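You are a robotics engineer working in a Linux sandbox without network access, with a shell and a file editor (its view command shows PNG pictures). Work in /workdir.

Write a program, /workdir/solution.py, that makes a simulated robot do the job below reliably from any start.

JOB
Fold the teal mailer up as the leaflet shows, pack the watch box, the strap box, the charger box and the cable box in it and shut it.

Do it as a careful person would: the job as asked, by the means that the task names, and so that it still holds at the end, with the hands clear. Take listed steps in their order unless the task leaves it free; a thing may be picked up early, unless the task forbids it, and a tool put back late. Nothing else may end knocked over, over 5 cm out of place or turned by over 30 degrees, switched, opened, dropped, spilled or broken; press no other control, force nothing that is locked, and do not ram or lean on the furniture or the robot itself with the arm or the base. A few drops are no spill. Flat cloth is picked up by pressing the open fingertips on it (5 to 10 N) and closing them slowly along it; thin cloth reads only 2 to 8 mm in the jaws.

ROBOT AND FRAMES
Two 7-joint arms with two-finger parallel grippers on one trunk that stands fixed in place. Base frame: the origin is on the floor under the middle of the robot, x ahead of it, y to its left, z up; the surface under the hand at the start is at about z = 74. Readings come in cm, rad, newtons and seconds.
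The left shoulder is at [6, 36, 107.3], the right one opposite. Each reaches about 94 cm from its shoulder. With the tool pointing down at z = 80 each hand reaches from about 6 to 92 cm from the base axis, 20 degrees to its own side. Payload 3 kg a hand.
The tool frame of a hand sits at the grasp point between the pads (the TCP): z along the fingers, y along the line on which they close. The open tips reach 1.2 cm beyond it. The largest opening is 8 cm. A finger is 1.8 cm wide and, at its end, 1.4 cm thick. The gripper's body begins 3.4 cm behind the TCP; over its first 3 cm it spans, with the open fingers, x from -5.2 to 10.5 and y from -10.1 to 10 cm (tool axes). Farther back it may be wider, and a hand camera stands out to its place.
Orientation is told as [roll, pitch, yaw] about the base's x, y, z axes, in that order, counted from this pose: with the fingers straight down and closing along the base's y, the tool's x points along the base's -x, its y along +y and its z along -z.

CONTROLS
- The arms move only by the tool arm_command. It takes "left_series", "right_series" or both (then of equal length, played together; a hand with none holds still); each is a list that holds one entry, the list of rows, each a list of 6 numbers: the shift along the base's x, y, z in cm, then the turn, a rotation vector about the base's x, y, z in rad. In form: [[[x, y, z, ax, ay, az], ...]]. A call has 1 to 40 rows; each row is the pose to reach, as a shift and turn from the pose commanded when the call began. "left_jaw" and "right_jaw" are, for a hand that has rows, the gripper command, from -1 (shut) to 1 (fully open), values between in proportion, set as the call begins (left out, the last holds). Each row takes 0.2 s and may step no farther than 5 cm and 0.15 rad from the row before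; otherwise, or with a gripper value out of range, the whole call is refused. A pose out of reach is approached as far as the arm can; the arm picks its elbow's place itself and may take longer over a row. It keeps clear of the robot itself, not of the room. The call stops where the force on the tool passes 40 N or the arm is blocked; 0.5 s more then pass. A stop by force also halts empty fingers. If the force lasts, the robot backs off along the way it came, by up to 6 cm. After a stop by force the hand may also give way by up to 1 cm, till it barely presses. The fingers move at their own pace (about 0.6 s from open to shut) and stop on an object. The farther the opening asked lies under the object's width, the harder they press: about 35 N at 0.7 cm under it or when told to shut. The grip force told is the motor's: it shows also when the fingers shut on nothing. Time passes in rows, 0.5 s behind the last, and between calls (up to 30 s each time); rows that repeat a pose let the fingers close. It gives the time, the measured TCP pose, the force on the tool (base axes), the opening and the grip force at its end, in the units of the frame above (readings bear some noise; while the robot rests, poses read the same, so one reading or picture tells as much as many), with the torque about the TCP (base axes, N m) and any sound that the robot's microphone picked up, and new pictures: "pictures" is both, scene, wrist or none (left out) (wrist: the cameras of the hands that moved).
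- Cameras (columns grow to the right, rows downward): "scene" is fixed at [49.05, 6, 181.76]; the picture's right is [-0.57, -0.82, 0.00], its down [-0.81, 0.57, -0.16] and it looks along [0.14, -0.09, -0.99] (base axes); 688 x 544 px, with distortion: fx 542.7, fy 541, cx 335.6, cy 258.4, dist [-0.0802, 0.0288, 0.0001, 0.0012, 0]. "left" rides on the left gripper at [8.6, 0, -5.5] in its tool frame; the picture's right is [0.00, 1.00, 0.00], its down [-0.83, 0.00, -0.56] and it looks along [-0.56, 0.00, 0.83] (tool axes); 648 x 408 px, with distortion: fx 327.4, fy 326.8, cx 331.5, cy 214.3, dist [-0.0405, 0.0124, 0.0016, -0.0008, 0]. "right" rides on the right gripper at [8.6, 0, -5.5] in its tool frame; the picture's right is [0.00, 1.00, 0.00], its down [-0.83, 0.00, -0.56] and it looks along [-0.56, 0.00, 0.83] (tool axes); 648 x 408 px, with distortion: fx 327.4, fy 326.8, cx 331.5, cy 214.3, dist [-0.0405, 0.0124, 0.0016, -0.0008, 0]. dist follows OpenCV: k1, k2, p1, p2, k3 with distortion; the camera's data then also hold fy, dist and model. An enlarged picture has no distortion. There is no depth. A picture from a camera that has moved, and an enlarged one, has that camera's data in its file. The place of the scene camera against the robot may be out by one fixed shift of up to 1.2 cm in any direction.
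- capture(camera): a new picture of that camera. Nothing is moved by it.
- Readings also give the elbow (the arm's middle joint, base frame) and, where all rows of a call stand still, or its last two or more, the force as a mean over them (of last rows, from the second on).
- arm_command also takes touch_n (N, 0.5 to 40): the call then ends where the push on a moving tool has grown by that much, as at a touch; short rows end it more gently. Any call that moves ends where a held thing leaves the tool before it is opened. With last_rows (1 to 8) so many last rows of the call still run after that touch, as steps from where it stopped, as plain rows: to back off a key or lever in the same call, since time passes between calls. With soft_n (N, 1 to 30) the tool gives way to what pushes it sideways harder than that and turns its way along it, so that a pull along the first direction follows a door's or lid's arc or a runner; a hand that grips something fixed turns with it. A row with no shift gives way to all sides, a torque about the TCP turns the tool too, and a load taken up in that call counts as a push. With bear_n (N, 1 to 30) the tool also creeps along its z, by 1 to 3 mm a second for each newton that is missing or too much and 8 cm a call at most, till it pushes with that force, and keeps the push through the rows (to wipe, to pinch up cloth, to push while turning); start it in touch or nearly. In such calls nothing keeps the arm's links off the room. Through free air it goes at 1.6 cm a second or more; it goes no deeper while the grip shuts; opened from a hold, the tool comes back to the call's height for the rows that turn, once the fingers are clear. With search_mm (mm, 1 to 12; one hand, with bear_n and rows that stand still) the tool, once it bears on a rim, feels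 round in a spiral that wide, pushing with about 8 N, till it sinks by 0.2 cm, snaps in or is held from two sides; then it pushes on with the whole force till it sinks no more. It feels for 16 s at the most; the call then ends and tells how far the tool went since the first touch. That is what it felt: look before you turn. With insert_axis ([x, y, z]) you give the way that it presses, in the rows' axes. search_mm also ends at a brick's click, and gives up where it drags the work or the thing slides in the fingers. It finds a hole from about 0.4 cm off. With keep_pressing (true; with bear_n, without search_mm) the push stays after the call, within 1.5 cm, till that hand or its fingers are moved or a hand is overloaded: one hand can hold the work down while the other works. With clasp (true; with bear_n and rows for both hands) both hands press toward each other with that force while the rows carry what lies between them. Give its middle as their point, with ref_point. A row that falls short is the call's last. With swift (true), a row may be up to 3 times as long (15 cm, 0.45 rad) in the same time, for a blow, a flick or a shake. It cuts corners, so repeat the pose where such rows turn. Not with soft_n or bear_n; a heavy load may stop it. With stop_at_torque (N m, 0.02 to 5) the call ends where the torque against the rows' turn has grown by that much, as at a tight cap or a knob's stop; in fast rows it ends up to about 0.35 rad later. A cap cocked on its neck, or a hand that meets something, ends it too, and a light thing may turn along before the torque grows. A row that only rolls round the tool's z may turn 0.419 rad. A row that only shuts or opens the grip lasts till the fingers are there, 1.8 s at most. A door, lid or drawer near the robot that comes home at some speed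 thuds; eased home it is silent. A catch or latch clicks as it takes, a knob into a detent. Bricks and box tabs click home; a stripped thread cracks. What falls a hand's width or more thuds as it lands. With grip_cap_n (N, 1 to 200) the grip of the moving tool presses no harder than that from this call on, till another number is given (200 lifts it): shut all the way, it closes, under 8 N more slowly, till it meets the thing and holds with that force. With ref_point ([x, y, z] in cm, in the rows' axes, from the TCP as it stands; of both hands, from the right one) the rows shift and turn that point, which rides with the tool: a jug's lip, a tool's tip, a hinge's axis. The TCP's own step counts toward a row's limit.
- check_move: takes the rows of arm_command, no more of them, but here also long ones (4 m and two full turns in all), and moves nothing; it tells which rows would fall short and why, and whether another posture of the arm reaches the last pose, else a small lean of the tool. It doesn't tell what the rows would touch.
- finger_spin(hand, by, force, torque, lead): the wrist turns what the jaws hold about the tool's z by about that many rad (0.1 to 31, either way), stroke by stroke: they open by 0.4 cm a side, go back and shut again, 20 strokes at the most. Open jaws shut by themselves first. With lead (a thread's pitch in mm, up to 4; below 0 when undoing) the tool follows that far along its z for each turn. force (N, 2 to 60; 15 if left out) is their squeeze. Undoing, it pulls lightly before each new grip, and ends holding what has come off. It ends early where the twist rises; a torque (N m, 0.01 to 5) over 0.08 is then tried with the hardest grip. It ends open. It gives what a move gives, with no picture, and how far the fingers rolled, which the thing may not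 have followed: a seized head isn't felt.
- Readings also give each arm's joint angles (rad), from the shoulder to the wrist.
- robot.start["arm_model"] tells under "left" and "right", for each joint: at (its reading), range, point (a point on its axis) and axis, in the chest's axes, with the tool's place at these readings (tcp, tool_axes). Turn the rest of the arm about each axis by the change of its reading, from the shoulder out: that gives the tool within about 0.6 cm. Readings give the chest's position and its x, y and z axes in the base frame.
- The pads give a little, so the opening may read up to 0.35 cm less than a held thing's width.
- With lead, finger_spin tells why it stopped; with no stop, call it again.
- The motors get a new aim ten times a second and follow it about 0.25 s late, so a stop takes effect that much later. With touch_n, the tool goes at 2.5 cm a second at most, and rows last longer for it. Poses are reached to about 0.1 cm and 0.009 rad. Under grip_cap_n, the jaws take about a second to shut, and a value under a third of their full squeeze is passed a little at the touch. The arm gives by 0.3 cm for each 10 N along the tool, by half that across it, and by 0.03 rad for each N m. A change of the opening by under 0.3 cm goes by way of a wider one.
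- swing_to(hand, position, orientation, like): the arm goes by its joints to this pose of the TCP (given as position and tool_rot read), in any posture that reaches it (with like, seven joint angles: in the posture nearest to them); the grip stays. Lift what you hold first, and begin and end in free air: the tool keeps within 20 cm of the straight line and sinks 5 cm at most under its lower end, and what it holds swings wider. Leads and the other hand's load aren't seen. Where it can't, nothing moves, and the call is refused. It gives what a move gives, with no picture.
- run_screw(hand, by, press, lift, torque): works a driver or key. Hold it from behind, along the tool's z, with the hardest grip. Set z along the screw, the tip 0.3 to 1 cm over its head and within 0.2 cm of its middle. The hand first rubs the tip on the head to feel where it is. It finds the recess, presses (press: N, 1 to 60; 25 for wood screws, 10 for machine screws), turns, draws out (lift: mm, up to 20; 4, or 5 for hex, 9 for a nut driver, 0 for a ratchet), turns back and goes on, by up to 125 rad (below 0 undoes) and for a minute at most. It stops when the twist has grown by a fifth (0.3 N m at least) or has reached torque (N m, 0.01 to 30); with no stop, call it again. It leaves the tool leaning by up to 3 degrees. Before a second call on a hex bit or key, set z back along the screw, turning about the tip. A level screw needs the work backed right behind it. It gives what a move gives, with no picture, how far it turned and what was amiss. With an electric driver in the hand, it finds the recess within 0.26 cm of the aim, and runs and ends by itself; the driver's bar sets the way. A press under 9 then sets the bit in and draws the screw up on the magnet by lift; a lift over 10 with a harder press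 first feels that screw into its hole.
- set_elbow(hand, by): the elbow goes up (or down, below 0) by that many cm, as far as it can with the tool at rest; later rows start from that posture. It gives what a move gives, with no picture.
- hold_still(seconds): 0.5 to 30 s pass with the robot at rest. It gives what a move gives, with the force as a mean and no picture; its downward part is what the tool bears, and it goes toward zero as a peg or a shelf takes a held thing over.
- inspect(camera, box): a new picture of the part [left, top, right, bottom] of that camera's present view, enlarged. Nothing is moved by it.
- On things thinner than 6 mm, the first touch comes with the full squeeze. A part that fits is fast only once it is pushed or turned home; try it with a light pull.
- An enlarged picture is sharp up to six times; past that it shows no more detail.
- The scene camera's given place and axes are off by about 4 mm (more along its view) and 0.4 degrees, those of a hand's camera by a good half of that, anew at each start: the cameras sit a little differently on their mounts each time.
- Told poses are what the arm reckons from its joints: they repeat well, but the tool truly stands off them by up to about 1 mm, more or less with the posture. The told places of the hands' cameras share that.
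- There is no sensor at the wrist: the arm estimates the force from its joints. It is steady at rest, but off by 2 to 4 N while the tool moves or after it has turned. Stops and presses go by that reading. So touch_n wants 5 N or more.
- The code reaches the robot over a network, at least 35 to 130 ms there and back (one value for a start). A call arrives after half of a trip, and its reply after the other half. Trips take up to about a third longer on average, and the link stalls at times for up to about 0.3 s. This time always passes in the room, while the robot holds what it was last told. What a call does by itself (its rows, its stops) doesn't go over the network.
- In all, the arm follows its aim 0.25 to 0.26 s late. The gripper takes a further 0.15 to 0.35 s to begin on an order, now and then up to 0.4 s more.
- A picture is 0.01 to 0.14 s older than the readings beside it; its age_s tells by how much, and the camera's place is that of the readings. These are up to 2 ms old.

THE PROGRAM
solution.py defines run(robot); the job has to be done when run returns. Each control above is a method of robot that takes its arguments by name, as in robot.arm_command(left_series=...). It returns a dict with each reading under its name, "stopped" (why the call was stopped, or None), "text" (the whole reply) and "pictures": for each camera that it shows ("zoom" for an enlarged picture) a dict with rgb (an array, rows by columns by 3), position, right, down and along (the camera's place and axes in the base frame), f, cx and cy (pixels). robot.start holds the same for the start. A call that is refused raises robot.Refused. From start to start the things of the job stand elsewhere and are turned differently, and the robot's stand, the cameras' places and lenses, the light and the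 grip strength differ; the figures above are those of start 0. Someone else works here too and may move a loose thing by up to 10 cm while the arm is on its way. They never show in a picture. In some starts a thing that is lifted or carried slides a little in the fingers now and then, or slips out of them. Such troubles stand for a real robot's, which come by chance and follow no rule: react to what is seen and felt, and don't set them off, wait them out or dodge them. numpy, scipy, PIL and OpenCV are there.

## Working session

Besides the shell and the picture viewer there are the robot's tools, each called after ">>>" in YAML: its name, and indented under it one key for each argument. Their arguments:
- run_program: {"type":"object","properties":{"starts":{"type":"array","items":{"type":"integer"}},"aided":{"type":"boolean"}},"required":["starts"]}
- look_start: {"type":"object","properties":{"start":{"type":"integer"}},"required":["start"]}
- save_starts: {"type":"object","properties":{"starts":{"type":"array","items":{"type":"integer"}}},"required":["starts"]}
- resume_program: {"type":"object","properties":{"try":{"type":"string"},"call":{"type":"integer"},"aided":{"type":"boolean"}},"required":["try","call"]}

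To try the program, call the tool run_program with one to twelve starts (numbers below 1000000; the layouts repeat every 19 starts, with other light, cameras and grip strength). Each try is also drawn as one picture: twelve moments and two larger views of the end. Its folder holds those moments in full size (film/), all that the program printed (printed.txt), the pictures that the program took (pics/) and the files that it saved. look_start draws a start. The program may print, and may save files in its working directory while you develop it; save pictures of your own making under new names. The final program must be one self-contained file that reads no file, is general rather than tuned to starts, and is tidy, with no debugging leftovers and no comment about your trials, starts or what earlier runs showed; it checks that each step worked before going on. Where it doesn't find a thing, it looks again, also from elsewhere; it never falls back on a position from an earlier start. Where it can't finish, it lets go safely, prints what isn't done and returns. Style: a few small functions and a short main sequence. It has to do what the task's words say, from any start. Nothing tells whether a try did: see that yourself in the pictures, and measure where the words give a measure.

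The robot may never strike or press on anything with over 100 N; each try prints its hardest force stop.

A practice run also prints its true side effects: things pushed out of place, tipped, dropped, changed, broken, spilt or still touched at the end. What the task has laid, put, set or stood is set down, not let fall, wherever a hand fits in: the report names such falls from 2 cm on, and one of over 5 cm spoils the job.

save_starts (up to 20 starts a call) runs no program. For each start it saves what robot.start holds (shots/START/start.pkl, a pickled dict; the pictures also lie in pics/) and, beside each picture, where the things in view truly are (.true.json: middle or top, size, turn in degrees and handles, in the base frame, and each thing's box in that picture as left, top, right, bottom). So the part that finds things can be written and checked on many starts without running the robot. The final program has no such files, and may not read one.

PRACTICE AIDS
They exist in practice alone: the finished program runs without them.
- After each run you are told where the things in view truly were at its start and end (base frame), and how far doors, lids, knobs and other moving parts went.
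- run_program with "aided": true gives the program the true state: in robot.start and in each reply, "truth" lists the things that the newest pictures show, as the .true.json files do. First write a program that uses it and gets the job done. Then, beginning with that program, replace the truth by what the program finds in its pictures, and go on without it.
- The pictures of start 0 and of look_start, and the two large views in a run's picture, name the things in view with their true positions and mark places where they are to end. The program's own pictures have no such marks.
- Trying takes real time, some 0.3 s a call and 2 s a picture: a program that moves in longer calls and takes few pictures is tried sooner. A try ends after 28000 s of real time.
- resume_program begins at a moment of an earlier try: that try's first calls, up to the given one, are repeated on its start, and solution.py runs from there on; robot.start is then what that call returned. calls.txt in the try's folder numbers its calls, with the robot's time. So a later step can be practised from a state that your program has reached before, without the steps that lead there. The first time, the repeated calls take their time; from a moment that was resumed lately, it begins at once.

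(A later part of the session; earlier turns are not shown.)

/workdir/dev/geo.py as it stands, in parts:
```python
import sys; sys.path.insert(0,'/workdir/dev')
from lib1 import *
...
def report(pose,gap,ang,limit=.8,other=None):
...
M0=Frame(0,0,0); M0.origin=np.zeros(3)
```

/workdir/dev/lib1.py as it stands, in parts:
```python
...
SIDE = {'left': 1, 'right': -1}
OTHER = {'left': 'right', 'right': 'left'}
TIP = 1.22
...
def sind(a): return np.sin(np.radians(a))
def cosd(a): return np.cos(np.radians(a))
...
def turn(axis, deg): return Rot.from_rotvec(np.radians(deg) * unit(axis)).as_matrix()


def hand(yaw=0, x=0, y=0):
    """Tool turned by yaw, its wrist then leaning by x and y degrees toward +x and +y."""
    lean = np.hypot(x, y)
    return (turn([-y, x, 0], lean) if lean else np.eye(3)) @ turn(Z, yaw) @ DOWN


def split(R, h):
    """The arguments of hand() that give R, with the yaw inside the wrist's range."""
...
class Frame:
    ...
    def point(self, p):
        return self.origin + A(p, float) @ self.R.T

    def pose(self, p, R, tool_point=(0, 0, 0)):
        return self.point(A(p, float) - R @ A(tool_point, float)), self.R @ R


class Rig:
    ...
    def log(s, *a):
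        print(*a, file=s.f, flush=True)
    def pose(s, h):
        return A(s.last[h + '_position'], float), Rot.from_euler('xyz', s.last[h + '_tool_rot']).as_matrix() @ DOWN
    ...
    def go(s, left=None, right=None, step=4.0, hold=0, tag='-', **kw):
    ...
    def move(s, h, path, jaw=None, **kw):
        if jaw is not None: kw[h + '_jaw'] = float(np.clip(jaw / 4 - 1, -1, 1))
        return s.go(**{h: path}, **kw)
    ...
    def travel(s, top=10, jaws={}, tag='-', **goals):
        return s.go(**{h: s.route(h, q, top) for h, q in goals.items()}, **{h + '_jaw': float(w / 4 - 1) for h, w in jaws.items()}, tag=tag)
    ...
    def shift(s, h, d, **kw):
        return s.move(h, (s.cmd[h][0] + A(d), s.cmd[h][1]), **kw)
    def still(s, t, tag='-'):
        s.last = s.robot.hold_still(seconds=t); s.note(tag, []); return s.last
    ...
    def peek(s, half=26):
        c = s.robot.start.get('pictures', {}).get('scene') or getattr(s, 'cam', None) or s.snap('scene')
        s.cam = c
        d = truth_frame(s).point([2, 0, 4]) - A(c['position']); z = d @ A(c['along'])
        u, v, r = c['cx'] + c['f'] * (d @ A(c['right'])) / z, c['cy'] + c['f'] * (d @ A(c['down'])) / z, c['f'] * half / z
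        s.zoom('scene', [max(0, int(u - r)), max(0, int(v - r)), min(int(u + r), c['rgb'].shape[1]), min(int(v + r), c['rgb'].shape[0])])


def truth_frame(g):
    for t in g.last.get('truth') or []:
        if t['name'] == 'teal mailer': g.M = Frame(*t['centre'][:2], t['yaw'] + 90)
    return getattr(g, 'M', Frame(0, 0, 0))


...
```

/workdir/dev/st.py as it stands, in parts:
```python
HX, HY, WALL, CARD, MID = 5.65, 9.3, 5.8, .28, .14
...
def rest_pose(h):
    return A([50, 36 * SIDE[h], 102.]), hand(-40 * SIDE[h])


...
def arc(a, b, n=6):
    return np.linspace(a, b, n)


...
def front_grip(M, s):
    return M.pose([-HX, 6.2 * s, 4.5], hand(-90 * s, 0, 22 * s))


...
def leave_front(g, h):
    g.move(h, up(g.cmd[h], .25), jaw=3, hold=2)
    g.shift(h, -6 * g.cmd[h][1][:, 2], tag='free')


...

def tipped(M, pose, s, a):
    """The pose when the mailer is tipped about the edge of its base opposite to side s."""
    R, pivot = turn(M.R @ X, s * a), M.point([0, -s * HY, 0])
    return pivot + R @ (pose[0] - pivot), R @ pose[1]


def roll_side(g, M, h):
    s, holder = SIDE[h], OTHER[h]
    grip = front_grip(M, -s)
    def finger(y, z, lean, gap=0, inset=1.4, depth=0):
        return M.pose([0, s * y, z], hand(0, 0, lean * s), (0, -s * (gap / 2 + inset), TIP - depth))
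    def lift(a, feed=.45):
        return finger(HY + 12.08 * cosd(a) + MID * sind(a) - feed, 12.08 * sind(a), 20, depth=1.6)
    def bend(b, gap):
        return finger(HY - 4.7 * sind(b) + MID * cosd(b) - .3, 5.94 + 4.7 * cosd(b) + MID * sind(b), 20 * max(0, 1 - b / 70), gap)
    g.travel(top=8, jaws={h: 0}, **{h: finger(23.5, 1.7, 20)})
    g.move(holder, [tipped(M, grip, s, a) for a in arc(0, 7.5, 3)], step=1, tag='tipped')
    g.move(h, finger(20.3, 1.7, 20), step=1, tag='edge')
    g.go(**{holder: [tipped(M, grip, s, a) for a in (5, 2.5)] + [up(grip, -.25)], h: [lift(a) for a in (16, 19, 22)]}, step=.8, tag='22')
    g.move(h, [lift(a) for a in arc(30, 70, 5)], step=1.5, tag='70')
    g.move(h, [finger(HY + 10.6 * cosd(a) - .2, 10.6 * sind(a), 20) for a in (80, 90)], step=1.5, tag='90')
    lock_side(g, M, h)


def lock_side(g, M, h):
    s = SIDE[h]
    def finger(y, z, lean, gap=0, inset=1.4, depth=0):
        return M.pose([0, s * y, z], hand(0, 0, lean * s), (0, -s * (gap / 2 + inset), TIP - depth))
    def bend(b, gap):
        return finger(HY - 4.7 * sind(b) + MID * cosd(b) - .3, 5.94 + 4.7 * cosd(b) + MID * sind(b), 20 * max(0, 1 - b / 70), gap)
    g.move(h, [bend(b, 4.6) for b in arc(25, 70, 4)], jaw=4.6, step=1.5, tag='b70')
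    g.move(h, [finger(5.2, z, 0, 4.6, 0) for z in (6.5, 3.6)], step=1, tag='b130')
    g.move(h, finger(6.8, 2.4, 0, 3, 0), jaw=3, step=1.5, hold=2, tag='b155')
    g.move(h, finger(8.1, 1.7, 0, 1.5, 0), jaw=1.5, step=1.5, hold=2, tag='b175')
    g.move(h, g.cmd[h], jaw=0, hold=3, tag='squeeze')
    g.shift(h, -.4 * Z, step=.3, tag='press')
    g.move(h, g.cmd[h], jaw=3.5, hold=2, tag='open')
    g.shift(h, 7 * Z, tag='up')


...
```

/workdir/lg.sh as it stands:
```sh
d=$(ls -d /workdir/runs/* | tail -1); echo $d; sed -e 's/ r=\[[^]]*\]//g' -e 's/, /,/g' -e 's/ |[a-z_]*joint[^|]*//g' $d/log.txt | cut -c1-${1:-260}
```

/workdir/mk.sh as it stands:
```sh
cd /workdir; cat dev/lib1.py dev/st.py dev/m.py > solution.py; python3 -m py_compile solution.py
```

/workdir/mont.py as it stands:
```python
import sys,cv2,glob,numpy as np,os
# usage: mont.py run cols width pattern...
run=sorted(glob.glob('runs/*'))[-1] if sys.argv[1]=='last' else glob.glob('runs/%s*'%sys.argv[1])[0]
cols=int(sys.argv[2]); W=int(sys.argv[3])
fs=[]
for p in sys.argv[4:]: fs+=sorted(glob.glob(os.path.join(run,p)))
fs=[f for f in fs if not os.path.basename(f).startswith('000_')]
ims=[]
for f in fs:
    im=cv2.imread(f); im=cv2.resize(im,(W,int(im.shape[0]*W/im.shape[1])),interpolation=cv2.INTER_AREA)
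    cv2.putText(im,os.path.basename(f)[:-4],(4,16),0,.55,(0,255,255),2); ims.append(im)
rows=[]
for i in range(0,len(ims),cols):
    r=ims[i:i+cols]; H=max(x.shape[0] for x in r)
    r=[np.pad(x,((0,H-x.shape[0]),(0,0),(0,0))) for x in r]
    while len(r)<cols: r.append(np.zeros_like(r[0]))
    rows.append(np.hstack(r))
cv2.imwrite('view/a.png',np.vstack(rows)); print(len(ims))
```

```bash
cd /workdir; cp /tmp/t.py dev/earopt.py; python3 - <<'E'
s=open('dev/st.py').read()
a=s.index('def tipped'); b=s.index('def lock_side')
s=s[:a]+'''def tipped(M, pose, s, a):
    """The pose when the mailer is lifted a little and tipped about the edge of its base opposite to side s."""
    R, pivot = turn(M.R @ X, s * a), M.point([0, -s * HY, 0])
    return pivot + R @ (pose[0] - pivot) + (.11 * a - .25) * Z, R @ pose[1]


def lift_pose(M, s, a, tip=0, feed=.5):
    """The finger's side under the free edge of the side panel that stands at a while the base is tipped."""
    u = np.clip((a - 48) / 22, 0, 1)
    R = hand(-90 * s * (1 - u), 0, s * (28 - 8 * u))
    inward = R.T @ [0, -s, 0]
    side = np.clip(inward * 4, -1, 1) * [.9, 1.4, 0] + [0, 0, TIP - 2.6 + 1.1 * u]
    return M.pose([-.8 * u, s * (2 * HY * cosd(tip) - HY + 12.08 * cosd(a) + MID * sind(a) - feed),
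                   2 * HY * sind(tip) + 12.08 * sind(a)], R, side)


def roll_side(g, M, h):
    s, holder = SIDE[h], OTHER[h]
    grip = front_grip(M, -s)
    def finger(y, z, lean, gap=0, inset=1.4, depth=0):
        return M.pose([-.8, s * y, z], hand(0, 0, lean * s), (0, -s * (gap / 2 + inset), TIP - depth))
    g.travel(top=8, jaws={h: 0}, **{h: lift_pose(M, s, 7, 10, -2.5)})
    g.move(holder, [tipped(M, grip, s, a) for a in arc(0, 11, 3)], step=1, tag='tipped')
    g.move(h, lift_pose(M, s, 7, 10), step=1, tag='edge')
    g.move(h, [lift_pose(M, s, a, 10) for a in (16, 25)], step=1, tag='25')
    g.go(**{holder: [tipped(M, grip, s, t) for t in (7, 3.5, 0)], h: [lift_pose(M, s, a, t) for a, t in ((33, 7), (41, 3.5), (48, 0))]}, step=1, tag='48')
    g.move(h, [lift_pose(M, s, a) for a in arc(52, 70, 6)], step=1.5, tag='70')
    g.move(h, [finger(HY + 10.6 * cosd(a) - .2, 10.6 * sind(a), 20) for a in (80, 90)], step=1.5, tag='90')
    lock_side(g, M, h)


'''+s[b:].replace("M.pose([0, s * y, z], hand(0, 0, lean * s)","M.pose([-.8, s * y, z], hand(0, 0, lean * s)")
open('dev/st.py','w').write(s)
E
cat > /tmp/t.py <<'E'
import sys; sys.path.insert(0,'/workdir/dev')
from geo import *
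exec(open('/workdir/dev/st.py').read())
hold=(front_grip(M0,1),.28)
for a in (25,41,48,53,58,63,67,70):
    print(a,report(lift_pose(M0,-1,a,0,0),0,dict(f=90,b=90,Rout=a,RfE=88,RbE=88),1.0,other=hold))
E
python3 /tmp/t.py
cat > dev/m.py <<'E'

def main(g):
    g.shift('left', -.2 * Z)
    roll_side(g, truth_frame(g), 'right')
    g.travel(right=rest_pose('right'), tag='rest')
    g.peek(14)
E
sh mk.sh
```

```text
25 tip+/Rin=0.6 knk+/Rin=-0.1 tip-/Rin=0.6 knk-/Rin=-0.1 hands small/small=21.1
41 tip+/Rin=0.4 knk+/Rin=-0.1 tip-/Rin=0.4 knk-/Rin=-0.1 hands small/small=19.4
48 tip+/Rin=0.3 knk+/Rin=-0.1 tip-/Rin=0.3 knk-/Rin=-0.1 hands small/small=18.6
53 tip+/Rin=0.2 knk+/Rin=-0.1 tip-/Rin=0.6 knk-/Rin=0.8 hands slab/small=17.3
58 tip+/Rin=0.1 knk+/Rin=0.1 hands slab/small=14.7
63 tip+/Rin=0.1 knk+/Rin=0.3 hands slab/small=12.8
67 tip+/Rin=-0.0 knk+/Rin=0.5 hands slab/small=12.0
70 tip+/Rin=0.0 knk+/Rin=0.7 hands slab/small=11.3
```

>>> resume_program:
  try: "039_start13"
  call: 70
  aided: true

```text
start 13: the program ran to its end; ended at 201 s after 14 calls; force stops 0; side effects: post box front is still touched; post box right inner is still touched; picture: runs/040_start13/film.png
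truly, at the start (base frame, cm): teal mailer middle [60.5, -2.0, 74.1], turned -90.0 degrees; watch box middle [64.2, 32.9, 74.9], turned 147.0 degrees; teal mailer inside top [60.9, -2.0, 74.3], turned -90.0 degrees; strap box middle [76.7, 32.1, 74.8], turned 120.0 degrees; charger box middle [56.8, -39.5, 74.9], turned 136.0 degrees; cable box middle [77.9, -34.1, 74.8], turned -60.0 degrees; teal mailer left front ear middle [52.1, 9.5, 74.1], turned to -0.0 degrees (shut 90.0, open 0.0); teal mailer left inner wall middle [60.5, 16.7, 74.1], turned to 0.0 degrees (shut 90.0, open 0.0); teal mailer left wall top middle [60.5, 13.5, 74.1], turned to 0.0 degrees (shut 90.0, open 0.0); teal mailer left outer wall middle [60.5, 10.3, 74.1], turned to -0.0 degrees (shut 90.0, open 0.0); teal mailer right inner wall middle [60.5, -20.6, 74.1], turned to 0.0 degrees (shut 90.0, open 0.0); teal mailer right wall top middle [60.5, -17.5, 74.1], turned to 0.0 degrees (shut 90.0, open 0.0); teal mailer right front ear middle [52.1, -13.5, 74.1], turned to -0.0 degrees (shut 90.0, open 0.0); teal mailer right outer wall middle [60.5, -14.2, 74.1], turned to -0.0 degrees (shut 90.0, open 0.0); teal mailer front wall middle [52.0, -2.0, 74.1], turned to 0.0 degrees (shut 90.0, open 0.0); teal mailer left back ear middle [68.9, 9.5, 74.1], turned to 0.0 degrees (shut 90.0, open 0.0)
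truly, at the end (base frame, cm): teal mailer middle [60.2, 0.1, 74.2], turned -90.0 degrees; watch box middle [64.2, 32.9, 74.9], turned 147.0 degrees; teal mailer inside top [60.6, 0.1, 74.3], turned -90.0 degrees; strap box middle [76.7, 32.1, 74.8], turned 120.0 degrees; charger box middle [56.8, -39.5, 74.9], turned 136.0 degrees; cable box middle [77.9, -34.1, 74.8], turned -60.0 degrees; teal mailer right inner wall middle [60.2, -8.1, 77.6], turned to 121.5 degrees (shut 90.0, open 0.0); teal mailer right outer wall middle [60.2, -9.3, 77.1], turned to 90.1 degrees (shut 90.0, open 0.0); teal mailer right front ear middle [57.0, -8.9, 76.9], turned to 89.6 degrees (shut 90.0, open 0.0); teal mailer right wall top middle [60.2, -9.0, 80.2], turned to 46.0 degrees (shut 90.0, open 0.0); teal mailer right back ear middle [63.9, -8.9, 77.3], turned to 89.6 degrees (shut 90.0, open 0.0); teal mailer left front ear middle [54.5, 11.6, 76.9], turned to -0.7 degrees (shut 90.0, open 0.0); teal mailer front wall middle [54.6, 0.1, 77.0], turned to 89.4 degrees (shut 90.0, open 0.0); teal mailer left outer wall middle [60.3, 12.3, 74.2], turned to 0.7 degrees (shut 90.0, open 0.0); teal mailer right lid wing middle [67.1, -10.3, 85.4], turned to -0.3 degrees (shut 90.0, open 0.0); teal mailer back wall middle [66.4, 0.1, 77.0], turned to 79.1 degrees (shut 90.0, open 0.0)
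truly, parts that move: teal mailer left front ear turns from 90 (shut) to 0 (open) degrees: -0 at the start, -0.7 to -0 on the way, -0.7 at the end; teal mailer left inner wall turns from 90 (shut) to 0 (open) degrees: 0 at the start, 0 to 1.1 on the way, 1.1 at the end; teal mailer left wall top turns from 90 (shut) to 0 (open) degrees: 0 at the start, -0.2 to 6 on the way, 1.3 at the end; teal mailer left outer wall turns from 90 (shut) to 0 (open) degrees: -0 at the start, -0 to 2.5 on the way, 0.7 at the end; teal mailer right inner wall turns from 90 (shut) to 0 (open) degrees: 0 at the start, 0 to 121.5 on the way, 121.5 at the end; teal mailer right wall top turns from 90 (shut) to 0 (open) degrees: 0 at the start, -0.1 to 66.1 on the way, 46 at the end; teal mailer right front ear turns from 90 (shut) to 0 (open) degrees: -0 at the start, -0 to 89.6 on the way, 89.6 at the end; teal mailer right outer wall turns from 90 (shut) to 0 (open) degrees: -0 at the start, -0 to 90.1 on the way, 90.1 at the end
```

```bash
cd /workdir; sh lg.sh; python3 mont.py last 2 560 'pics/*zoom.png'
```

```text
/workdir/runs/040_start13
#3 tipped t=184.7 L p=[-5.59,6.64,5.66] F=[-1,-1,6] w=0.26 || f=90 Lout=2 Ltop=6 b=82 M=60.0,0.6,0 tilt10
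#4 edge t=186.1 R p=[0.1,-21.16,3.06] F=[0,-1,0] || RfE=75 M=60.0,0.6,0 tilt9
#5 25 t=187.7 R p=[0.13,-20.15,6.69] F=[0,-2,-2] || Rin=6 Rtop=6 Rout=11 RbE=76 M=60.0,0.6,0 tilt9
#6 48 t=189.1 L p=[-5.86,5.96,4.46] F=[-2,5,17] w=0.29 R p=[-0.16,-17.51,7.37] F=[0,-4,0] || Rin=13 Rtop=39 f=88 Rout=23 Lout=1 RfE=77 Ltop=1 M=60.3,0.5,0
#7 70 t=192.6 R p=[-0.98,-14.7,10.68] F=[1,0,2] || Rin=7 Rtop=34 Rout=51 RfE=86 RbE=78 M=60.3,0.5,0
#8 90 t=194.0 R p=[-1.0,-11.14,11.31] F=[1,-2,2] || f=90 Rout=71 RfE=88 RbE=84 M=60.3,0.4,0
#9 b70 t=195.6 R p=[-0.96,-8.64,8.93] F=[0,0,4] w=4.64 || Rin=12 Rtop=66 Rout=85 RbE=88 M=60.3,0.4,0
#10 b130 t=197.2 R p=[-0.94,-7.71,4.89] F=[0,1,5] w=4.64 || Rin=71 Rtop=59 Rout=90 RbE=93 b=78 M=60.3,0.4,0
#11 b155 t=198.6 R p=[-0.95,-8.35,3.92] F=[-1,5,7] w=3.1 || Rin=98 Rtop=54 RbE=89 M=60.3,0.3,0
#12 b175 t=200.5 R p=[-0.89,-8.66,3.55] F=[2,5,3] w=1.71 STOP:stopped in row 4 (right hand): the held thing left the tool; the commanded pose is now the || Rin=121 RfE=90 Rtop=46 M=60.2,0.1,0
HALT stop
1
```

```bash
cd /workdir; cat > dev/m.py <<'E'

def main(g):
    g.strict = False
    M, s, h = truth_frame(g), -1, 'right'
    def finger(y, z, gap):
        return M.pose([-.8, s * y, z], hand(), (0, -s * gap / 2, TIP))
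    g.move(h, finger(6.8, 1.9, 3), step=.6, hold=2, tag='z1.9')
    g.move(h, finger(6.8, 1.5, 3), step=.6, hold=2, tag='z1.5')
    g.move(h, finger(6.8, 1.1, 3), step=.6, hold=2, tag='z1.1')
    g.move(h, finger(7.6, 1.3, 2), jaw=2, step=.6, hold=3, tag='w2')
    g.move(h, finger(8.4, 1.3, 1), jaw=0, step=.6, hold=6, tag='shut', grip_cap_n=15)
    g.still(1, 'still')
    g.move(h, finger(8.4, .9, 1), step=.3, hold=3, tag='press')
    g.move(h, g.cmd[h], jaw=0, hold=5, tag='hard', grip_cap_n=200)
    g.move(h, g.cmd[h], jaw=3.5, hold=3, tag='open')
    g.shift(h, 7 * Z, tag='up')
    g.travel(right=rest_pose('right'), tag='rest')
    g.peek(14)
E
sh mk.sh; tail -6 runs/040_start13/calls.txt
```

```text
79 195.6 s arm_command
80 197.2 s arm_command
81 198.6 s arm_command
82 200.5 s arm_command
83 200.6 s capture
84 200.7 s inspect
```

>>> resume_program:
  try: "040_start13"
  call: 81
  aided: true

```text
start 13: the program ran to its end; ended at 220 s after 13 calls; force stops 0; side effects: post box front is still touched; picture: runs/041_start13/film.png
truly, at the start (base frame, cm): teal mailer middle [60.5, -2.0, 74.1], turned -90.0 degrees; watch box middle [64.2, 32.9, 74.9], turned 147.0 degrees; teal mailer inside top [60.9, -2.0, 74.3], turned -90.0 degrees; strap box middle [76.7, 32.1, 74.8], turned 120.0 degrees; charger box middle [56.8, -39.5, 74.9], turned 136.0 degrees; cable box middle [77.9, -34.1, 74.8], turned -60.0 degrees; teal mailer left front ear middle [52.1, 9.5, 74.1], turned to -0.0 degrees (shut 90.0, open 0.0); teal mailer left inner wall middle [60.5, 16.7, 74.1], turned to 0.0 degrees (shut 90.0, open 0.0); teal mailer left wall top middle [60.5, 13.5, 74.1], turned to 0.0 degrees (shut 90.0, open 0.0); teal mailer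 left outer wall middle [60.5, 10.3, 74.1], turned to -0.0 degrees (shut 90.0, open 0.0); teal mailer right inner wall middle [60.5, -20.6, 74.1], turned to 0.0 degrees (shut 90.0, open 0.0); teal mailer right wall top middle [60.5, -17.5, 74.1], turned to 0.0 degrees (shut 90.0, open 0.0); teal mailer right front ear middle [52.1, -13.5, 74.1], turned to -0.0 degrees (shut 90.0, open 0.0); teal mailer right outer wall middle [60.5, -14.2, 74.1], turned to -0.0 degrees (shut 90.0, open 0.0); teal mailer front wall middle [52.0, -2.0, 74.1], turned to 0.0 degrees (shut 90.0, open 0.0); teal mailer left back ear middle [68.9, 9.5, 74.1], turned to 0.0 degrees (shut 90.0, open 0.0)
truly, at the end (base frame, cm): teal mailer middle [60.2, 0.3, 74.2], turned -90.0 degrees; watch box middle [64.2, 32.9, 74.9], turned 147.0 degrees; teal mailer inside top [60.6, 0.3, 74.3], turned -90.0 degrees; strap box middle [76.7, 32.1, 74.8], turned 120.0 degrees; charger box middle [56.8, -39.5, 74.9], turned 136.0 degrees; cable box middle [77.9, -34.1, 74.8], turned -60.0 degrees; teal mailer left front ear middle [54.5, 11.7, 76.9], turned to -0.7 degrees (shut 90.0, open 0.0); teal mailer front wall middle [54.6, 0.3, 77.0], turned to 89.6 degrees (shut 90.0, open 0.0); teal mailer left outer wall middle [60.2, 12.5, 74.2], turned to 0.7 degrees (shut 90.0, open 0.0); teal mailer left wall top middle [60.2, 15.8, 74.2], turned to 1.2 degrees (shut 90.0, open 0.0); teal mailer left back ear middle [66.3, 11.8, 76.9], turned to -0.8 degrees (shut 90.0, open 0.0); teal mailer back wall middle [66.3, 0.3, 77.1], turned to 81.7 degrees (shut 90.0, open 0.0); teal mailer left inner wall middle [60.2, 18.9, 74.4], turned to 1.2 degrees (shut 90.0, open 0.0); teal mailer left lid wing middle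 [66.5, 10.6, 85.5], turned to 0.0 degrees (shut 90.0, open 0.0); teal mailer lid middle [66.5, 0.3, 85.4], turned to 10.1 degrees (shut 90.0, open 0.0); teal mailer right front ear middle [57.0, -8.9, 76.9], turned to 86.3 degrees (shut 90.0, open 0.0)
truly, parts that move: teal mailer left front ear turns from 90 (shut) to 0 (open) degrees: -0 at the start, -0.7 to -0 on the way, -0.7 at the end; teal mailer left inner wall turns from 90 (shut) to 0 (open) degrees: 0 at the start, 0 to 1.2 on the way, 1.2 at the end; teal mailer left wall top turns from 90 (shut) to 0 (open) degrees: 0 at the start, -0.2 to 6 on the way, 1.2 at the end; teal mailer left outer wall turns from 90 (shut) to 0 (open) degrees: -0 at the start, -0 to 2.5 on the way, 0.7 at the end; teal mailer right inner wall turns from 90 (shut) to 0 (open) degrees: 0 at the start, 0 to 119.1 on the way, 70 at the end; teal mailer right wall top turns from 90 (shut) to 0 (open) degrees: 0 at the start, -0.1 to 66.1 on the way, 32.8 at the end; teal mailer right front ear turns from 90 (shut) to 0 (open) degrees: -0 at the start, -0 to 89.9 on the way, 86.3 at the end; teal mailer right outer wall turns from 90 (shut) to 0 (open) degrees: -0 at the start, -0 to 90.4 on the way, 50.9 at the end
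```

```bash
cd /workdir; sh lg.sh; python3 mont.py last 2 560 'pics/*zoom.png'
```

```text
/workdir/runs/041_start13
#1 z1.9 t=200.1 R p=[-0.8,-8.32,3.13] F=[1,4,7] w=3.1 || Rin=105 Rout=89 RfE=89 Rtop=52 RbE=89 f=89 b=78 M=60.3,0.3,0
#2 z1.5 t=201.3 R p=[-0.75,-8.29,3.08] F=[-1,4,15] w=3.1 || M=60.3,0.3,0
#3 z1.1 t=202.5 R p=[-0.74,-8.27,3.03] F=[-5,2,23] w=3.07 || Rin=103 Rtop=54 M=60.3,0.3,0
#4 w2 t=204.5 R p=[-0.73,-8.5,3.02] F=[-4,3,21] w=2.09 || Rin=110 M=60.3,0.3,0
#5 shut t=206.6 R p=[-0.71,-8.73,3.01] F=[-1,7,19] w=1.62 || Rin=113 Rtop=57 b=80 M=60.3,0.3,0
#6 still t=208.2 || Rin=118 Rtop=59 M=60.3,0.3,0
#7 press t=209.8 R p=[-0.69,-9.03,2.98] F=[-4,-2,24] w=0.9 || Rtop=60 M=60.3,0.3,0
#8 hard t=211.6 R p=[-0.68,-9.03,2.97] F=[-4,-2,24] w=0.87 || M=60.3,0.3,0
#9 open t=214.3 R p=[-0.69,-9.02,3.06] F=[2,0,3] w=3.48 || Rin=108 Rtop=55 M=60.3,0.3,0
#10 up t=215.9 R p=[-0.71,-9.03,8.84] F=[1,-1,1] w=3.48 || Rin=70 Rtop=33 RfE=86 Rout=51 RbE=80 lid=10 M=60.2,0.3,0
#11 rest t=219.7 R p=[-10.22,-36.47,27.78] F=[2,0,0] w=3.48 || M=60.2,0.3,0
1
```

```bash
cd /workdir
cat > dev/m.py <<'E'

def main(g):
    g.strict = False
    M, s, h = truth_frame(g), -1, 'right'
    leave_front(g, 'left')
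    g.still(1, 'left off')
    push = lambda x: M.pose([x, 9, 15.5], hand(-90, 10, 25), (0, 0, TIP))
    g.travel(top=22, jaws={'left': 0}, left=push(12))
    for x in (7, 6, 5, 4, 3):
        g.move('left', push(x), step=1, tag=f'x{x}')
        g.move(h, g.cmd[h], hold=2, tag='R')
    g.shift(h, -.8 * Z, step=.3, tag='press')
    g.move(h, g.cmd[h], jaw=1.5, hold=3, tag='open1.5')
    g.move(h, g.cmd[h], jaw=3.5, hold=3, tag='open')
    g.shift(h, 7 * Z, tag='up')
    g.move('left', push(12))
    g.travel(top=25, right=rest_pose('right'), left=rest_pose('left'), tag='rest')
    g.peek(14)
E
sh mk.sh; sed -n 86,92p runs/041_start13/calls.txt
```

```text
86 206.6 s arm_command
87 208.2 s hold_still
88 209.8 s arm_command
89 211.6 s arm_command
90 214.3 s arm_command
91 215.9 s arm_command
92 219.7 s arm_command
```

>>> resume_program:
  try: "041_start13"
  call: 89
  aided: true

```text
start 13: the program ran to its end; ended at 247 s after 22 calls; force stops 1, the hardest at 43 N; side effects: none; picture: runs/042_start13/film.png
truly, at the start (base frame, cm): teal mailer middle [60.5, -2.0, 74.1], turned -90.0 degrees; watch box middle [64.2, 32.9, 74.9], turned 147.0 degrees; teal mailer inside top [60.9, -2.0, 74.3], turned -90.0 degrees; strap box middle [76.7, 32.1, 74.8], turned 120.0 degrees; charger box middle [56.8, -39.5, 74.9], turned 136.0 degrees; cable box middle [77.9, -34.1, 74.8], turned -60.0 degrees; teal mailer left front ear middle [52.1, 9.5, 74.1], turned to -0.0 degrees (shut 90.0, open 0.0); teal mailer left inner wall middle [60.5, 16.7, 74.1], turned to 0.0 degrees (shut 90.0, open 0.0); teal mailer left wall top middle [60.5, 13.5, 74.1], turned to 0.0 degrees (shut 90.0, open 0.0); teal mailer left outer wall middle [60.5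, 10.3, 74.1], turned to -0.0 degrees (shut 90.0, open 0.0); teal mailer right inner wall middle [60.5, -20.6, 74.1], turned to 0.0 degrees (shut 90.0, open 0.0); teal mailer right wall top middle [60.5, -17.5, 74.1], turned to 0.0 degrees (shut 90.0, open 0.0); teal mailer right front ear middle [52.1, -13.5, 74.1], turned to -0.0 degrees (shut 90.0, open 0.0); teal mailer right outer wall middle [60.5, -14.2, 74.1], turned to -0.0 degrees (shut 90.0, open 0.0); teal mailer front wall middle [52.0, -2.0, 74.1], turned to 0.0 degrees (shut 90.0, open 0.0); teal mailer left back ear middle [68.9, 9.5, 74.1], turned to 0.0 degrees (shut 90.0, open 0.0)
truly, at the end (base frame, cm): teal mailer middle [58.5, 0.8, 74.1], turned -78.0 degrees; watch box middle [64.2, 32.9, 74.9], turned 147.0 degrees; teal mailer inside top [58.9, 0.9, 74.3], turned -78.0 degrees; strap box middle [76.7, 32.1, 74.8], turned 120.0 degrees; charger box middle [56.8, -39.5, 74.9], turned 136.0 degrees; cable box middle [77.9, -34.1, 74.8], turned -60.0 degrees; teal mailer left lid wing middle [62.4, 12.1, 85.5], turned to 1.3 degrees (shut 90.0, open 0.0); teal mailer left inner wall middle [54.8, 19.1, 74.4], turned to 1.1 degrees (shut 90.0, open 0.0); teal mailer left wall top middle [55.4, 16.0, 74.2], turned to 1.1 degrees (shut 90.0, open 0.0); teal mailer right wall top middle [61.1, -11.9, 79.0], turned to 34.7 degrees (shut 90.0, open 0.0); teal mailer left front ear middle [50.2, 10.8, 76.9], turned to -0.7 degrees (shut 90.0, open 0.0); teal mailer right inner wall middle [60.6, -9.4, 80.5], turned to 70.4 degrees (shut 90.0, open 0.0); teal mailer left back ear middle [62.1, 13.3, 76.9], turned to -0.8 degrees (shut 90.0, open 0.0); teal mailer right lid wing middle [66.6, -8.1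, 85.5], turned to -0.6 degrees (shut 90.0, open 0.0); teal mailer left outer wall middle [56.1, 12.8, 74.2], turned to 0.7 degrees (shut 90.0, open 0.0); teal mailer right front ear middle [56.8, -9.2, 77.3], turned to 79.3 degrees (shut 90.0, open 0.0)
truly, parts that move: teal mailer left front ear turns from 90 (shut) to 0 (open) degrees: -0 at the start, -0.7 to -0 on the way, -0.7 at the end; teal mailer left inner wall turns from 90 (shut) to 0 (open) degrees: 0 at the start, 0 to 1.1 on the way, 1.1 at the end; teal mailer left wall top turns from 90 (shut) to 0 (open) degrees: 0 at the start, 0 to 1.1 on the way, 1.1 at the end; teal mailer left outer wall turns from 90 (shut) to 0 (open) degrees: -0 at the start, -0 to 0.7 on the way, 0.7 at the end; teal mailer right inner wall turns from 90 (shut) to 0 (open) degrees: 0 at the start, 0 to 119.1 on the way, 70.4 at the end; teal mailer right wall top turns from 90 (shut) to 0 (open) degrees: 0 at the start, 0 to 64.8 on the way, 34.7 at the end; teal mailer right front ear turns from 90 (shut) to 0 (open) degrees: -0 at the start, -0 to 89.9 on the way, 79.3 at the end; teal mailer right outer wall turns from 90 (shut) to 0 (open) degrees: -0 at the start, -0 to 90.4 on the way, 51.1 at the end
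```

```bash
cd /workdir; sh lg.sh; python3 mont.py last 2 560 'pics/*zoom.png'
```

```text
/workdir/runs/042_start13
#2 free t=214.4 L p=[-6.16,8.4,9.62] F=[1,2,2] w=2.96 || Rout=90 Rin=119 RfE=90 Rtop=61 RbE=90 f=89 b=82 M=60.4,0.3,0
#3 left off t=216.1 || M=60.4,0.3,0
#5 x7 t=221.8 L p=[6.8,9.64,15.93] F=[1,1,2] || LlidW=2 lid=16 M=60.4,0.3,0
#6 R t=223.1 R p=[-0.67,-8.98,2.96] F=[-3,-2,24] w=0.87 || M=60.4,0.3,0
#7 x6 t=224.1 L p=[5.9,9.58,15.86] F=[3,0,1] || LlidW=6 tuck=-2 lid=19 M=60.4,0.3,0
#8 R t=225.3 R p=[-0.67,-8.98,2.96] F=[-4,-1,27] w=0.87 || Rtop=63 M=60.4,0.3,0
#9 x5 t=226.3 L p=[5.55,9.38,15.95] F=[5,3,1] || Rin=117 tuck=-8 M=60.2,0.4,2 tilt1
#10 R t=227.5 R p=[-0.69,-9.02,2.95] F=[-2,0,25] w=0.87 || M=60.1,0.4,2
#11 x4 t=228.6 L p=[5.44,9.24,16.04] F=[8,5,2] || LlidW=8 tuck=-10 M=59.8,0.5,4 tilt1
#12 R t=229.8 R p=[-0.74,-9.06,2.95] F=[-1,1,25] w=0.9 || lid=17 M=59.8,0.5,4 tilt1
#13 x3 t=230.8 L p=[5.51,9.03,16.11] F=[11,6,5] || Rtop=64 M=59.3,0.6,7 tilt1
#14 R t=232.0 R p=[-0.81,-9.09,2.93] F=[-4,1,24] w=0.96 || M=59.3,0.6,7 tilt1
#15 press t=233.3 R p=[-0.67,-9.09,2.94] F=[-1,-1,5] w=0.96 STOP:stopped in row 3 (right hand): the force on the tool passed its limit at 43 N (the reading || Rin=115 LlidW=3 tuck=-5 lid=15 M=59.2,0.5,7 tilt1
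#16 open1.5 t=237.1 R p=[-0.77,-8.8,2.99] F=[1,1,4] w=1.48 || Rtop=61 LlidW=1 tuck=-1 f=84 lid=11 M=59.0,0.2,9
#17 open t=238.9 R p=[-0.76,-8.79,3.0] F=[1,1,4] w=3.48 || Rin=103 M=59.0,0.2,9
#18 up t=240.5 R p=[-0.34,-8.09,9.81] F=[0,-2,1] w=3.48 || Rtop=39 Rin=83 Rout=80 RfE=88 M=58.6,-0.5,10 tilt8
#20 rest t=247.1 L p=[-0.81,36.63,27.52] F=[1,1,0] R p=[-15.94,-34.18,27.91] F=[2,0,1] w=3.48 || Rtop=35 Rin=70 RfE=79 Rout=51 M=58.5,0.8,12
1
```

```bash
cd /workdir
cat > dev/m.py <<'E'

def main(g):
    g.strict = False
    M, s, h = truth_frame(g), -1, 'right'
    def finger(y, z, gap):
        return M.pose([-.8, s * y, z], hand(), (0, -s * gap / 2, TIP))
    def state(tag):
        g.log(tag, {t['name'][12:]: t['now'] for t in g.last['truth'] if t['name'][12:] in ('back wall', 'right wall top', 'right inner wall', 'lid')})
    g.move(h, finger(6.8, 1.0, 3), hold=2, tag='z1')
    for i in range(3):
        g.still(4); state('still')
    for i in range(2):
        g.move(h, [finger(6.8 + d, 1.0, 3) for d in (.5, -.5) * 4 + (0,)], step=1, tag='wiggle'); state('wiggle')
    leave_front(g, 'left')
    push = lambda x: M.pose([x, 10.5, 13], hand(-90, 0, 25), (0, -.9, TIP))
    g.travel(top=19, jaws={'left': 0}, left=push(11))
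    for x in (7.5, 6.7, 6):
        g.move('left', push(x), step=1, hold=4, tag=f'x{x}')
        g.move(h, g.cmd[h], hold=2, tag='R'); state('pushed')
    g.move(h, finger(7.6, 1.2, 2), jaw=2, step=.6, hold=3, tag='w2')
    g.move(h, finger(8.4, 1.2, 1), jaw=0, step=.6, hold=6, tag='shut')
    g.still(2); state('shut')
    g.move(h, g.cmd[h], jaw=3.5, hold=3, tag='open')
    g.shift(h, 7 * Z, tag='up')
    g.move('left', push(11))
    g.travel(top=25, right=rest_pose('right'), left=rest_pose('left'), tag='rest')
    g.peek(14)
E
sh mk.sh
```

```text
(no output)
```

>>> resume_program:
  try: "041_start13"
  call: 83
  aided: true

```text
start 13: the program ran to its end; ended at 253 s after 24 calls; force stops 0; side effects: none; picture: runs/043_start13/film.png
truly, at the start (base frame, cm): teal mailer middle [60.5, -2.0, 74.1], turned -90.0 degrees; watch box middle [64.2, 32.9, 74.9], turned 147.0 degrees; teal mailer inside top [60.9, -2.0, 74.3], turned -90.0 degrees; strap box middle [76.7, 32.1, 74.8], turned 120.0 degrees; charger box middle [56.8, -39.5, 74.9], turned 136.0 degrees; cable box middle [77.9, -34.1, 74.8], turned -60.0 degrees; teal mailer left front ear middle [52.1, 9.5, 74.1], turned to -0.0 degrees (shut 90.0, open 0.0); teal mailer left inner wall middle [60.5, 16.7, 74.1], turned to 0.0 degrees (shut 90.0, open 0.0); teal mailer left wall top middle [60.5, 13.5, 74.1], turned to 0.0 degrees (shut 90.0, open 0.0); teal mailer left outer wall middle [60.5, 10.3, 74.1], turned to -0.0 degrees (shut 90.0, open 0.0); teal mailer right inner wall middle [60.5, -20.6, 74.1], turned to 0.0 degrees (shut 90.0, open 0.0); teal mailer right wall top middle [60.5, -17.5, 74.1], turned to 0.0 degrees (shut 90.0, open 0.0); teal mailer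 right front ear middle [52.1, -13.5, 74.1], turned to -0.0 degrees (shut 90.0, open 0.0); teal mailer right outer wall middle [60.5, -14.2, 74.1], turned to -0.0 degrees (shut 90.0, open 0.0); teal mailer front wall middle [52.0, -2.0, 74.1], turned to 0.0 degrees (shut 90.0, open 0.0); teal mailer left back ear middle [68.9, 9.5, 74.1], turned to 0.0 degrees (shut 90.0, open 0.0)
truly, at the end (base frame, cm): teal mailer middle [60.4, 0.3, 74.1], turned -89.0 degrees; watch box middle [64.2, 32.9, 74.9], turned 147.0 degrees; teal mailer inside top [60.8, 0.3, 74.3], turned -89.0 degrees; strap box middle [76.7, 32.1, 74.8], turned 120.0 degrees; charger box middle [56.8, -39.5, 74.9], turned 136.0 degrees; cable box middle [77.9, -34.1, 74.8], turned -60.0 degrees; teal mailer left inner wall middle [59.9, 18.9, 74.3], turned to 0.8 degrees (shut 90.0, open 0.0); teal mailer left lid wing middle [65.4, 10.7, 85.5], turned to 1.5 degrees (shut 90.0, open 0.0); teal mailer right lid wing middle [66.0, -9.9, 85.5], turned to -0.2 degrees (shut 90.0, open 0.0); teal mailer left front ear middle [54.1, 11.6, 76.9], turned to -0.7 degrees (shut 90.0, open 0.0); teal mailer left wall top middle [60.0, 15.8, 74.2], turned to 0.8 degrees (shut 90.0, open 0.0); teal mailer right wall top middle [60.6, -8.7, 80.0], turned to 78.6 degrees (shut 90.0, open 0.0); teal mailer right front ear middle [57.1, -8.8, 77.2], turned to 89.5 degrees (shut 90.0, open 0.0); teal mailer left outer wall middle [60.1, 12.5, 74.2], turned to 0.2 degrees (shut 90.0, open 0.0); teal mailer right outer wall middle [60.6, -9.1, 77.1], turned to 89.6 degrees (shut 90.0, open 0.0); teal mailer left back ear middle [65.9, 11.9, 76.9], turned to -0.8 degrees (shut 90.0, open 0.0)
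truly, parts that move: teal mailer left front ear turns from 90 (shut) to 0 (open) degrees: -0 at the start, -0.7 to -0 on the way, -0.7 at the end; teal mailer left inner wall turns from 90 (shut) to 0 (open) degrees: 0 at the start, 0 to 0.8 on the way, 0.8 at the end; teal mailer left wall top turns from 90 (shut) to 0 (open) degrees: 0 at the start, 0 to 0.8 on the way, 0.8 at the end; teal mailer left outer wall turns from 90 (shut) to 0 (open) degrees: -0 at the start, -0 to 0.7 on the way, 0.2 at the end; teal mailer right inner wall turns from 90 (shut) to 0 (open) degrees: 0 at the start, 0 to 105.4 on the way, 100.5 at the end; teal mailer right wall top turns from 90 (shut) to 0 (open) degrees: 0 at the start, 0 to 93.2 on the way, 78.6 at the end; teal mailer right front ear turns from 90 (shut) to 0 (open) degrees: -0 at the start, -0 to 89.5 on the way, 89.5 at the end; teal mailer right outer wall turns from 90 (shut) to 0 (open) degrees: -0 at the start, -0 to 89.6 on the way, 89.6 at the end
```

```bash
cd /workdir; sh lg.sh; python3 mont.py last 2 560 'pics/*zoom.png'
```

```text
/workdir/runs/043_start13
#1 z1 t=202.7 R p=[-0.74,-8.26,2.99] F=[-5,1,29] w=3.07 || Rin=101 Rout=89 RfE=89 Rtop=56 RbE=89 f=89 b=79 M=60.3,0.3,0
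still {'right inner wall': 89.4,'right wall top': 67.6,'back wall': 80.5}
still {'right inner wall': 81.4,'right wall top': 75.7,'back wall': 81.7}
still {'right inner wall': 73.7,'right wall top': 83.3,'back wall': 82.9}
#5 wiggle t=219.0 R p=[-0.66,-8.11,2.69] F=[-1,5,24] w=3.04 || Rin=69 Rtop=88 b=84 M=60.3,0.3,0
wiggle {'right inner wall': 68.6,'right wall top': 88.2,'back wall': 83.6}
#6 wiggle t=221.4 R p=[-0.67,-8.1,2.69] F=[-1,6,22] w=3.04 || Rin=66 Rtop=90 M=60.3,0.3,0
wiggle {'right inner wall': 66.4,'right wall top': 90.4,'back wall': 84.0}
#8 free t=224.2 L p=[-6.01,8.42,9.65] F=[-1,0,2] w=2.96 || f=84 M=60.3,0.2,0 tilt2
#10 x7.5 t=229.7 L p=[8.01,11.24,13.43] F=[0,1,1] || Rtop=92 M=60.4,0.2,0 tilt2
#11 R t=230.9 R p=[-0.71,-8.22,2.63] F=[0,2,22] w=3.04 || M=60.4,0.2,0 tilt2
pushed {'right inner wall': 66.0,'right wall top': 92.3,'back wall': 84.6}
#12 x6.7 t=232.7 L p=[7.2,11.18,13.47] F=[0,1,3] || LlidW=3 M=60.4,0.2,0 tilt2
#13 R t=233.9 R p=[-0.7,-8.24,2.67] F=[0,3,22] w=3.04 || M=60.4,0.2,0 tilt2
pushed {'right inner wall': 65.5,'right wall top': 92.6,'back wall': 84.7}
#14 x6 t=235.8 L p=[6.7,11.08,13.51] F=[2,1,3] || LlidW=6 b=85 M=60.4,0.2,1 tilt2
#15 R t=237.0 R p=[-0.84,-8.24,2.66] F=[0,2,22] w=3.04 || M=60.4,0.2,1 tilt2
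pushed {'right inner wall': 64.9,'right wall top': 93.2,'back wall': 85.3}
#16 w2 t=238.4 R p=[-0.68,-8.42,2.65] F=[2,3,19] w=2.44 || Rin=71 M=60.4,0.1,0 tilt2
#17 shut t=240.4 R p=[-0.64,-8.47,2.67] F=[2,6,18] w=2.38 || Rtop=91 M=60.3,0.0,0 tilt2
shut {'right inner wall': 74.1,'right wall top': 89.6,'back wall': 85.5}
#19 open t=245.8 R p=[-0.6,-9.02,2.88] F=[2,1,2] w=3.51 || Rin=102 LlidW=2 Rtop=77 b=87 M=60.3,0.4,0
#20 up t=247.4 R p=[-1.02,-9.08,8.81] F=[1,0,0] w=3.51 || Rtop=79 Rin=100 lid=11 M=60.3,0.3,1
#22 rest t=253.0 L p=[-10.01,36.0,27.37] F=[0,2,1] R p=[-11.06,-36.31,27.43] F=[1,0,1] w=3.51 || M=60.4,0.3,1
1
```

```bash
cd /workdir
cat > dev/m.py <<'E'

def main(g):
    g.strict = False
    M, s, h = truth_frame(g), -1, 'right'
    print(g.last['text'])
    def finger(y, z, gap):
        return M.pose([-.8, s * y, z], hand(), (0, -s * gap / 2, TIP))
    def state(tag):
        g.log(tag, {t['name'][12:]: t['now'] for t in g.last['truth'] if t['name'][12:] in ('back wall', 'right wall top', 'right inner wall', 'lid')}, g.last.keys() - g.robot.start.keys())
        print(tag, [l for l in g.last['text'].split('\n') if not l.startswith(('left', 'right', 'chest'))])
    g.move(h, finger(7.2, .9, 3.5), step=.3, hold=2, tag='press'); state('press')
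    g.still(4); state('still')
    g.move(h, g.cmd[h], jaw=0, hold=6, tag='shut'); state('shut')
    g.still(4); state('still')
    g.move(h, g.cmd[h], jaw=3.5, hold=3, tag='open'); state('open')
    g.shift(h, 7 * Z, tag='up'); state('up')
    g.travel(top=25, right=rest_pose('right'), left=rest_pose('left'), tag='rest')
    g.peek(14)
E
sh mk.sh
```

```text
(no output)
```

>>> resume_program:
  try: "043_start13"
  call: 102
  aided: true

```text
start 13: the program ran to its end; ended at 268 s after 9 calls; force stops 0; side effects: none; picture: runs/044_start13/film.png
truly, at the start (base frame, cm): teal mailer middle [60.5, -2.0, 74.1], turned -90.0 degrees; watch box middle [64.2, 32.9, 74.9], turned 147.0 degrees; teal mailer inside top [60.9, -2.0, 74.3], turned -90.0 degrees; strap box middle [76.7, 32.1, 74.8], turned 120.0 degrees; charger box middle [56.8, -39.5, 74.9], turned 136.0 degrees; cable box middle [77.9, -34.1, 74.8], turned -60.0 degrees; teal mailer left front ear middle [52.1, 9.5, 74.1], turned to -0.0 degrees (shut 90.0, open 0.0); teal mailer left inner wall middle [60.5, 16.7, 74.1], turned to 0.0 degrees (shut 90.0, open 0.0); teal mailer left wall top middle [60.5, 13.5, 74.1], turned to 0.0 degrees (shut 90.0, open 0.0); teal mailer left outer wall middle [60.5, 10.3, 74.1], turned to -0.0 degrees (shut 90.0, open 0.0); teal mailer right inner wall middle [60.5, -20.6, 74.1], turned to 0.0 degrees (shut 90.0, open 0.0); teal mailer right wall top middle [60.5, -17.5, 74.1], turned to 0.0 degrees (shut 90.0, open 0.0); teal mailer right front ear middle [52.1, -13.5, 74.1], turned to -0.0 degrees (shut 90.0, open 0.0); teal mailer right outer wall middle [60.5, -14.2, 74.1], turned to -0.0 degrees (shut 90.0, open 0.0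); teal mailer front wall middle [52.0, -2.0, 74.1], turned to 0.0 degrees (shut 90.0, open 0.0); teal mailer left back ear middle [68.9, 9.5, 74.1], turned to 0.0 degrees (shut 90.0, open 0.0)
truly, at the end (base frame, cm): teal mailer middle [60.3, 0.3, 74.1], turned -89.0 degrees; watch box middle [64.2, 32.9, 74.9], turned 147.0 degrees; teal mailer inside top [60.7, 0.3, 74.3], turned -89.0 degrees; strap box middle [76.7, 32.1, 74.8], turned 120.0 degrees; charger box middle [56.8, -39.5, 74.9], turned 136.0 degrees; cable box middle [77.9, -34.1, 74.8], turned -60.0 degrees; teal mailer left lid wing middle [65.3, 10.8, 85.5], turned to 1.5 degrees (shut 90.0, open 0.0); teal mailer left inner wall middle [59.9, 19.0, 74.2], turned to 0.7 degrees (shut 90.0, open 0.0); teal mailer right lid wing middle [65.8, -9.9, 85.5], turned to -0.2 degrees (shut 90.0, open 0.0); teal mailer left front ear middle [54.1, 11.7, 76.9], turned to -0.7 degrees (shut 90.0, open 0.0); teal mailer left wall top middle [60.0, 15.8, 74.2], turned to 0.6 degrees (shut 90.0, open 0.0); teal mailer right wall top middle [60.5, -8.7, 80.0], turned to 89.8 degrees (shut 90.0, open 0.0); teal mailer right front ear middle [57.1, -8.8, 77.1], turned to 89.4 degrees (shut 90.0, open 0.0); teal mailer right outer wall middle [60.5, -9.0, 77.1], turned to 89.5 degrees (shut 90.0, open 0.0); teal mailer left outer wall middle [60.1, 12.6, 74.2], turned to 0.1 degrees (shut 90.0, open 0.0); teal mailer left back ear middle [65.9, 11.9, 76.9], turned to -0.8 degrees (shut 90.0, open 0.0)
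truly, parts that move: teal mailer left front ear turns from 90 (shut) to 0 (open) degrees: -0 at the start, -0.7 to -0 on the way, -0.7 at the end; teal mailer left inner wall turns from 90 (shut) to 0 (open) degrees: 0 at the start, 0 to 0.7 on the way, 0.7 at the end; teal mailer left wall top turns from 90 (shut) to 0 (open) degrees: 0 at the start, 0 to 0.6 on the way, 0.6 at the end; teal mailer left outer wall turns from 90 (shut) to 0 (open) degrees: -0 at the start, -0 to 0.7 on the way, 0.1 at the end; teal mailer right inner wall turns from 90 (shut) to 0 (open) degrees: 0 at the start, 0 to 105.4 on the way, 89.5 at the end; teal mailer right wall top turns from 90 (shut) to 0 (open) degrees: 0 at the start, 0 to 93.2 on the way, 89.8 at the end; teal mailer right front ear turns from 90 (shut) to 0 (open) degrees: -0 at the start, -0 to 90.8 on the way, 89.4 at the end; teal mailer right outer wall turns from 90 (shut) to 0 (open) degrees: -0 at the start, -0 to 90.4 on the way, 89.5 at the end
time: 245.8
left_position: [66.97, 11.41, 87.48]
left_tool_rot: [-0.008, -0.428, -1.573]
left_force: [0.7, 1.0, 3.8]
left_mean force: [0.67, 0.78, 3.59]
left_wrist_torque: [0.31, 0.23, -0.19]
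left_width: 0.0
left_gripper_force: 34.3
left_joint angles: [-0.702, 1.08, 1.154, 1.85, -0.784, 0.768, -0.867]
left_elbow: [33.39, 49.2, 119.19]
right_position: [59.68, -8.62, 76.86]
right_tool_rot: [-0.004, -0.003, 0.005]
right_force: [1.6, 0.8, 1.8]
right_mean force: [1.48, 0.76, 1.96]
right_wrist_torque: [-0.1, 0.26, 0.07]
right_width: 3.51
right_gripper_force: 0.0
right_joint angles: [0.949, 0.733, -0.464, 1.96, 0.571, 0.578, 0.096]
right_elbow: [24.5, -16.51, 125.8]
right joints allow a turn about the tool's z of: [2.269, -4.712]
chest position: [-0.0, -0.01, 107.29]
chest axes: [[1.0, 0.0, 0.0], [0.0, 1.0, 0.0], [0.0, 0.0, 1.0]]
press ['time: 247.4', 'heard: click, click']
still ['time: 252.0']
shut ['time: 254.4']
still ['time: 259.0']
open ['time: 261.9']
up ['time: 263.5']
```

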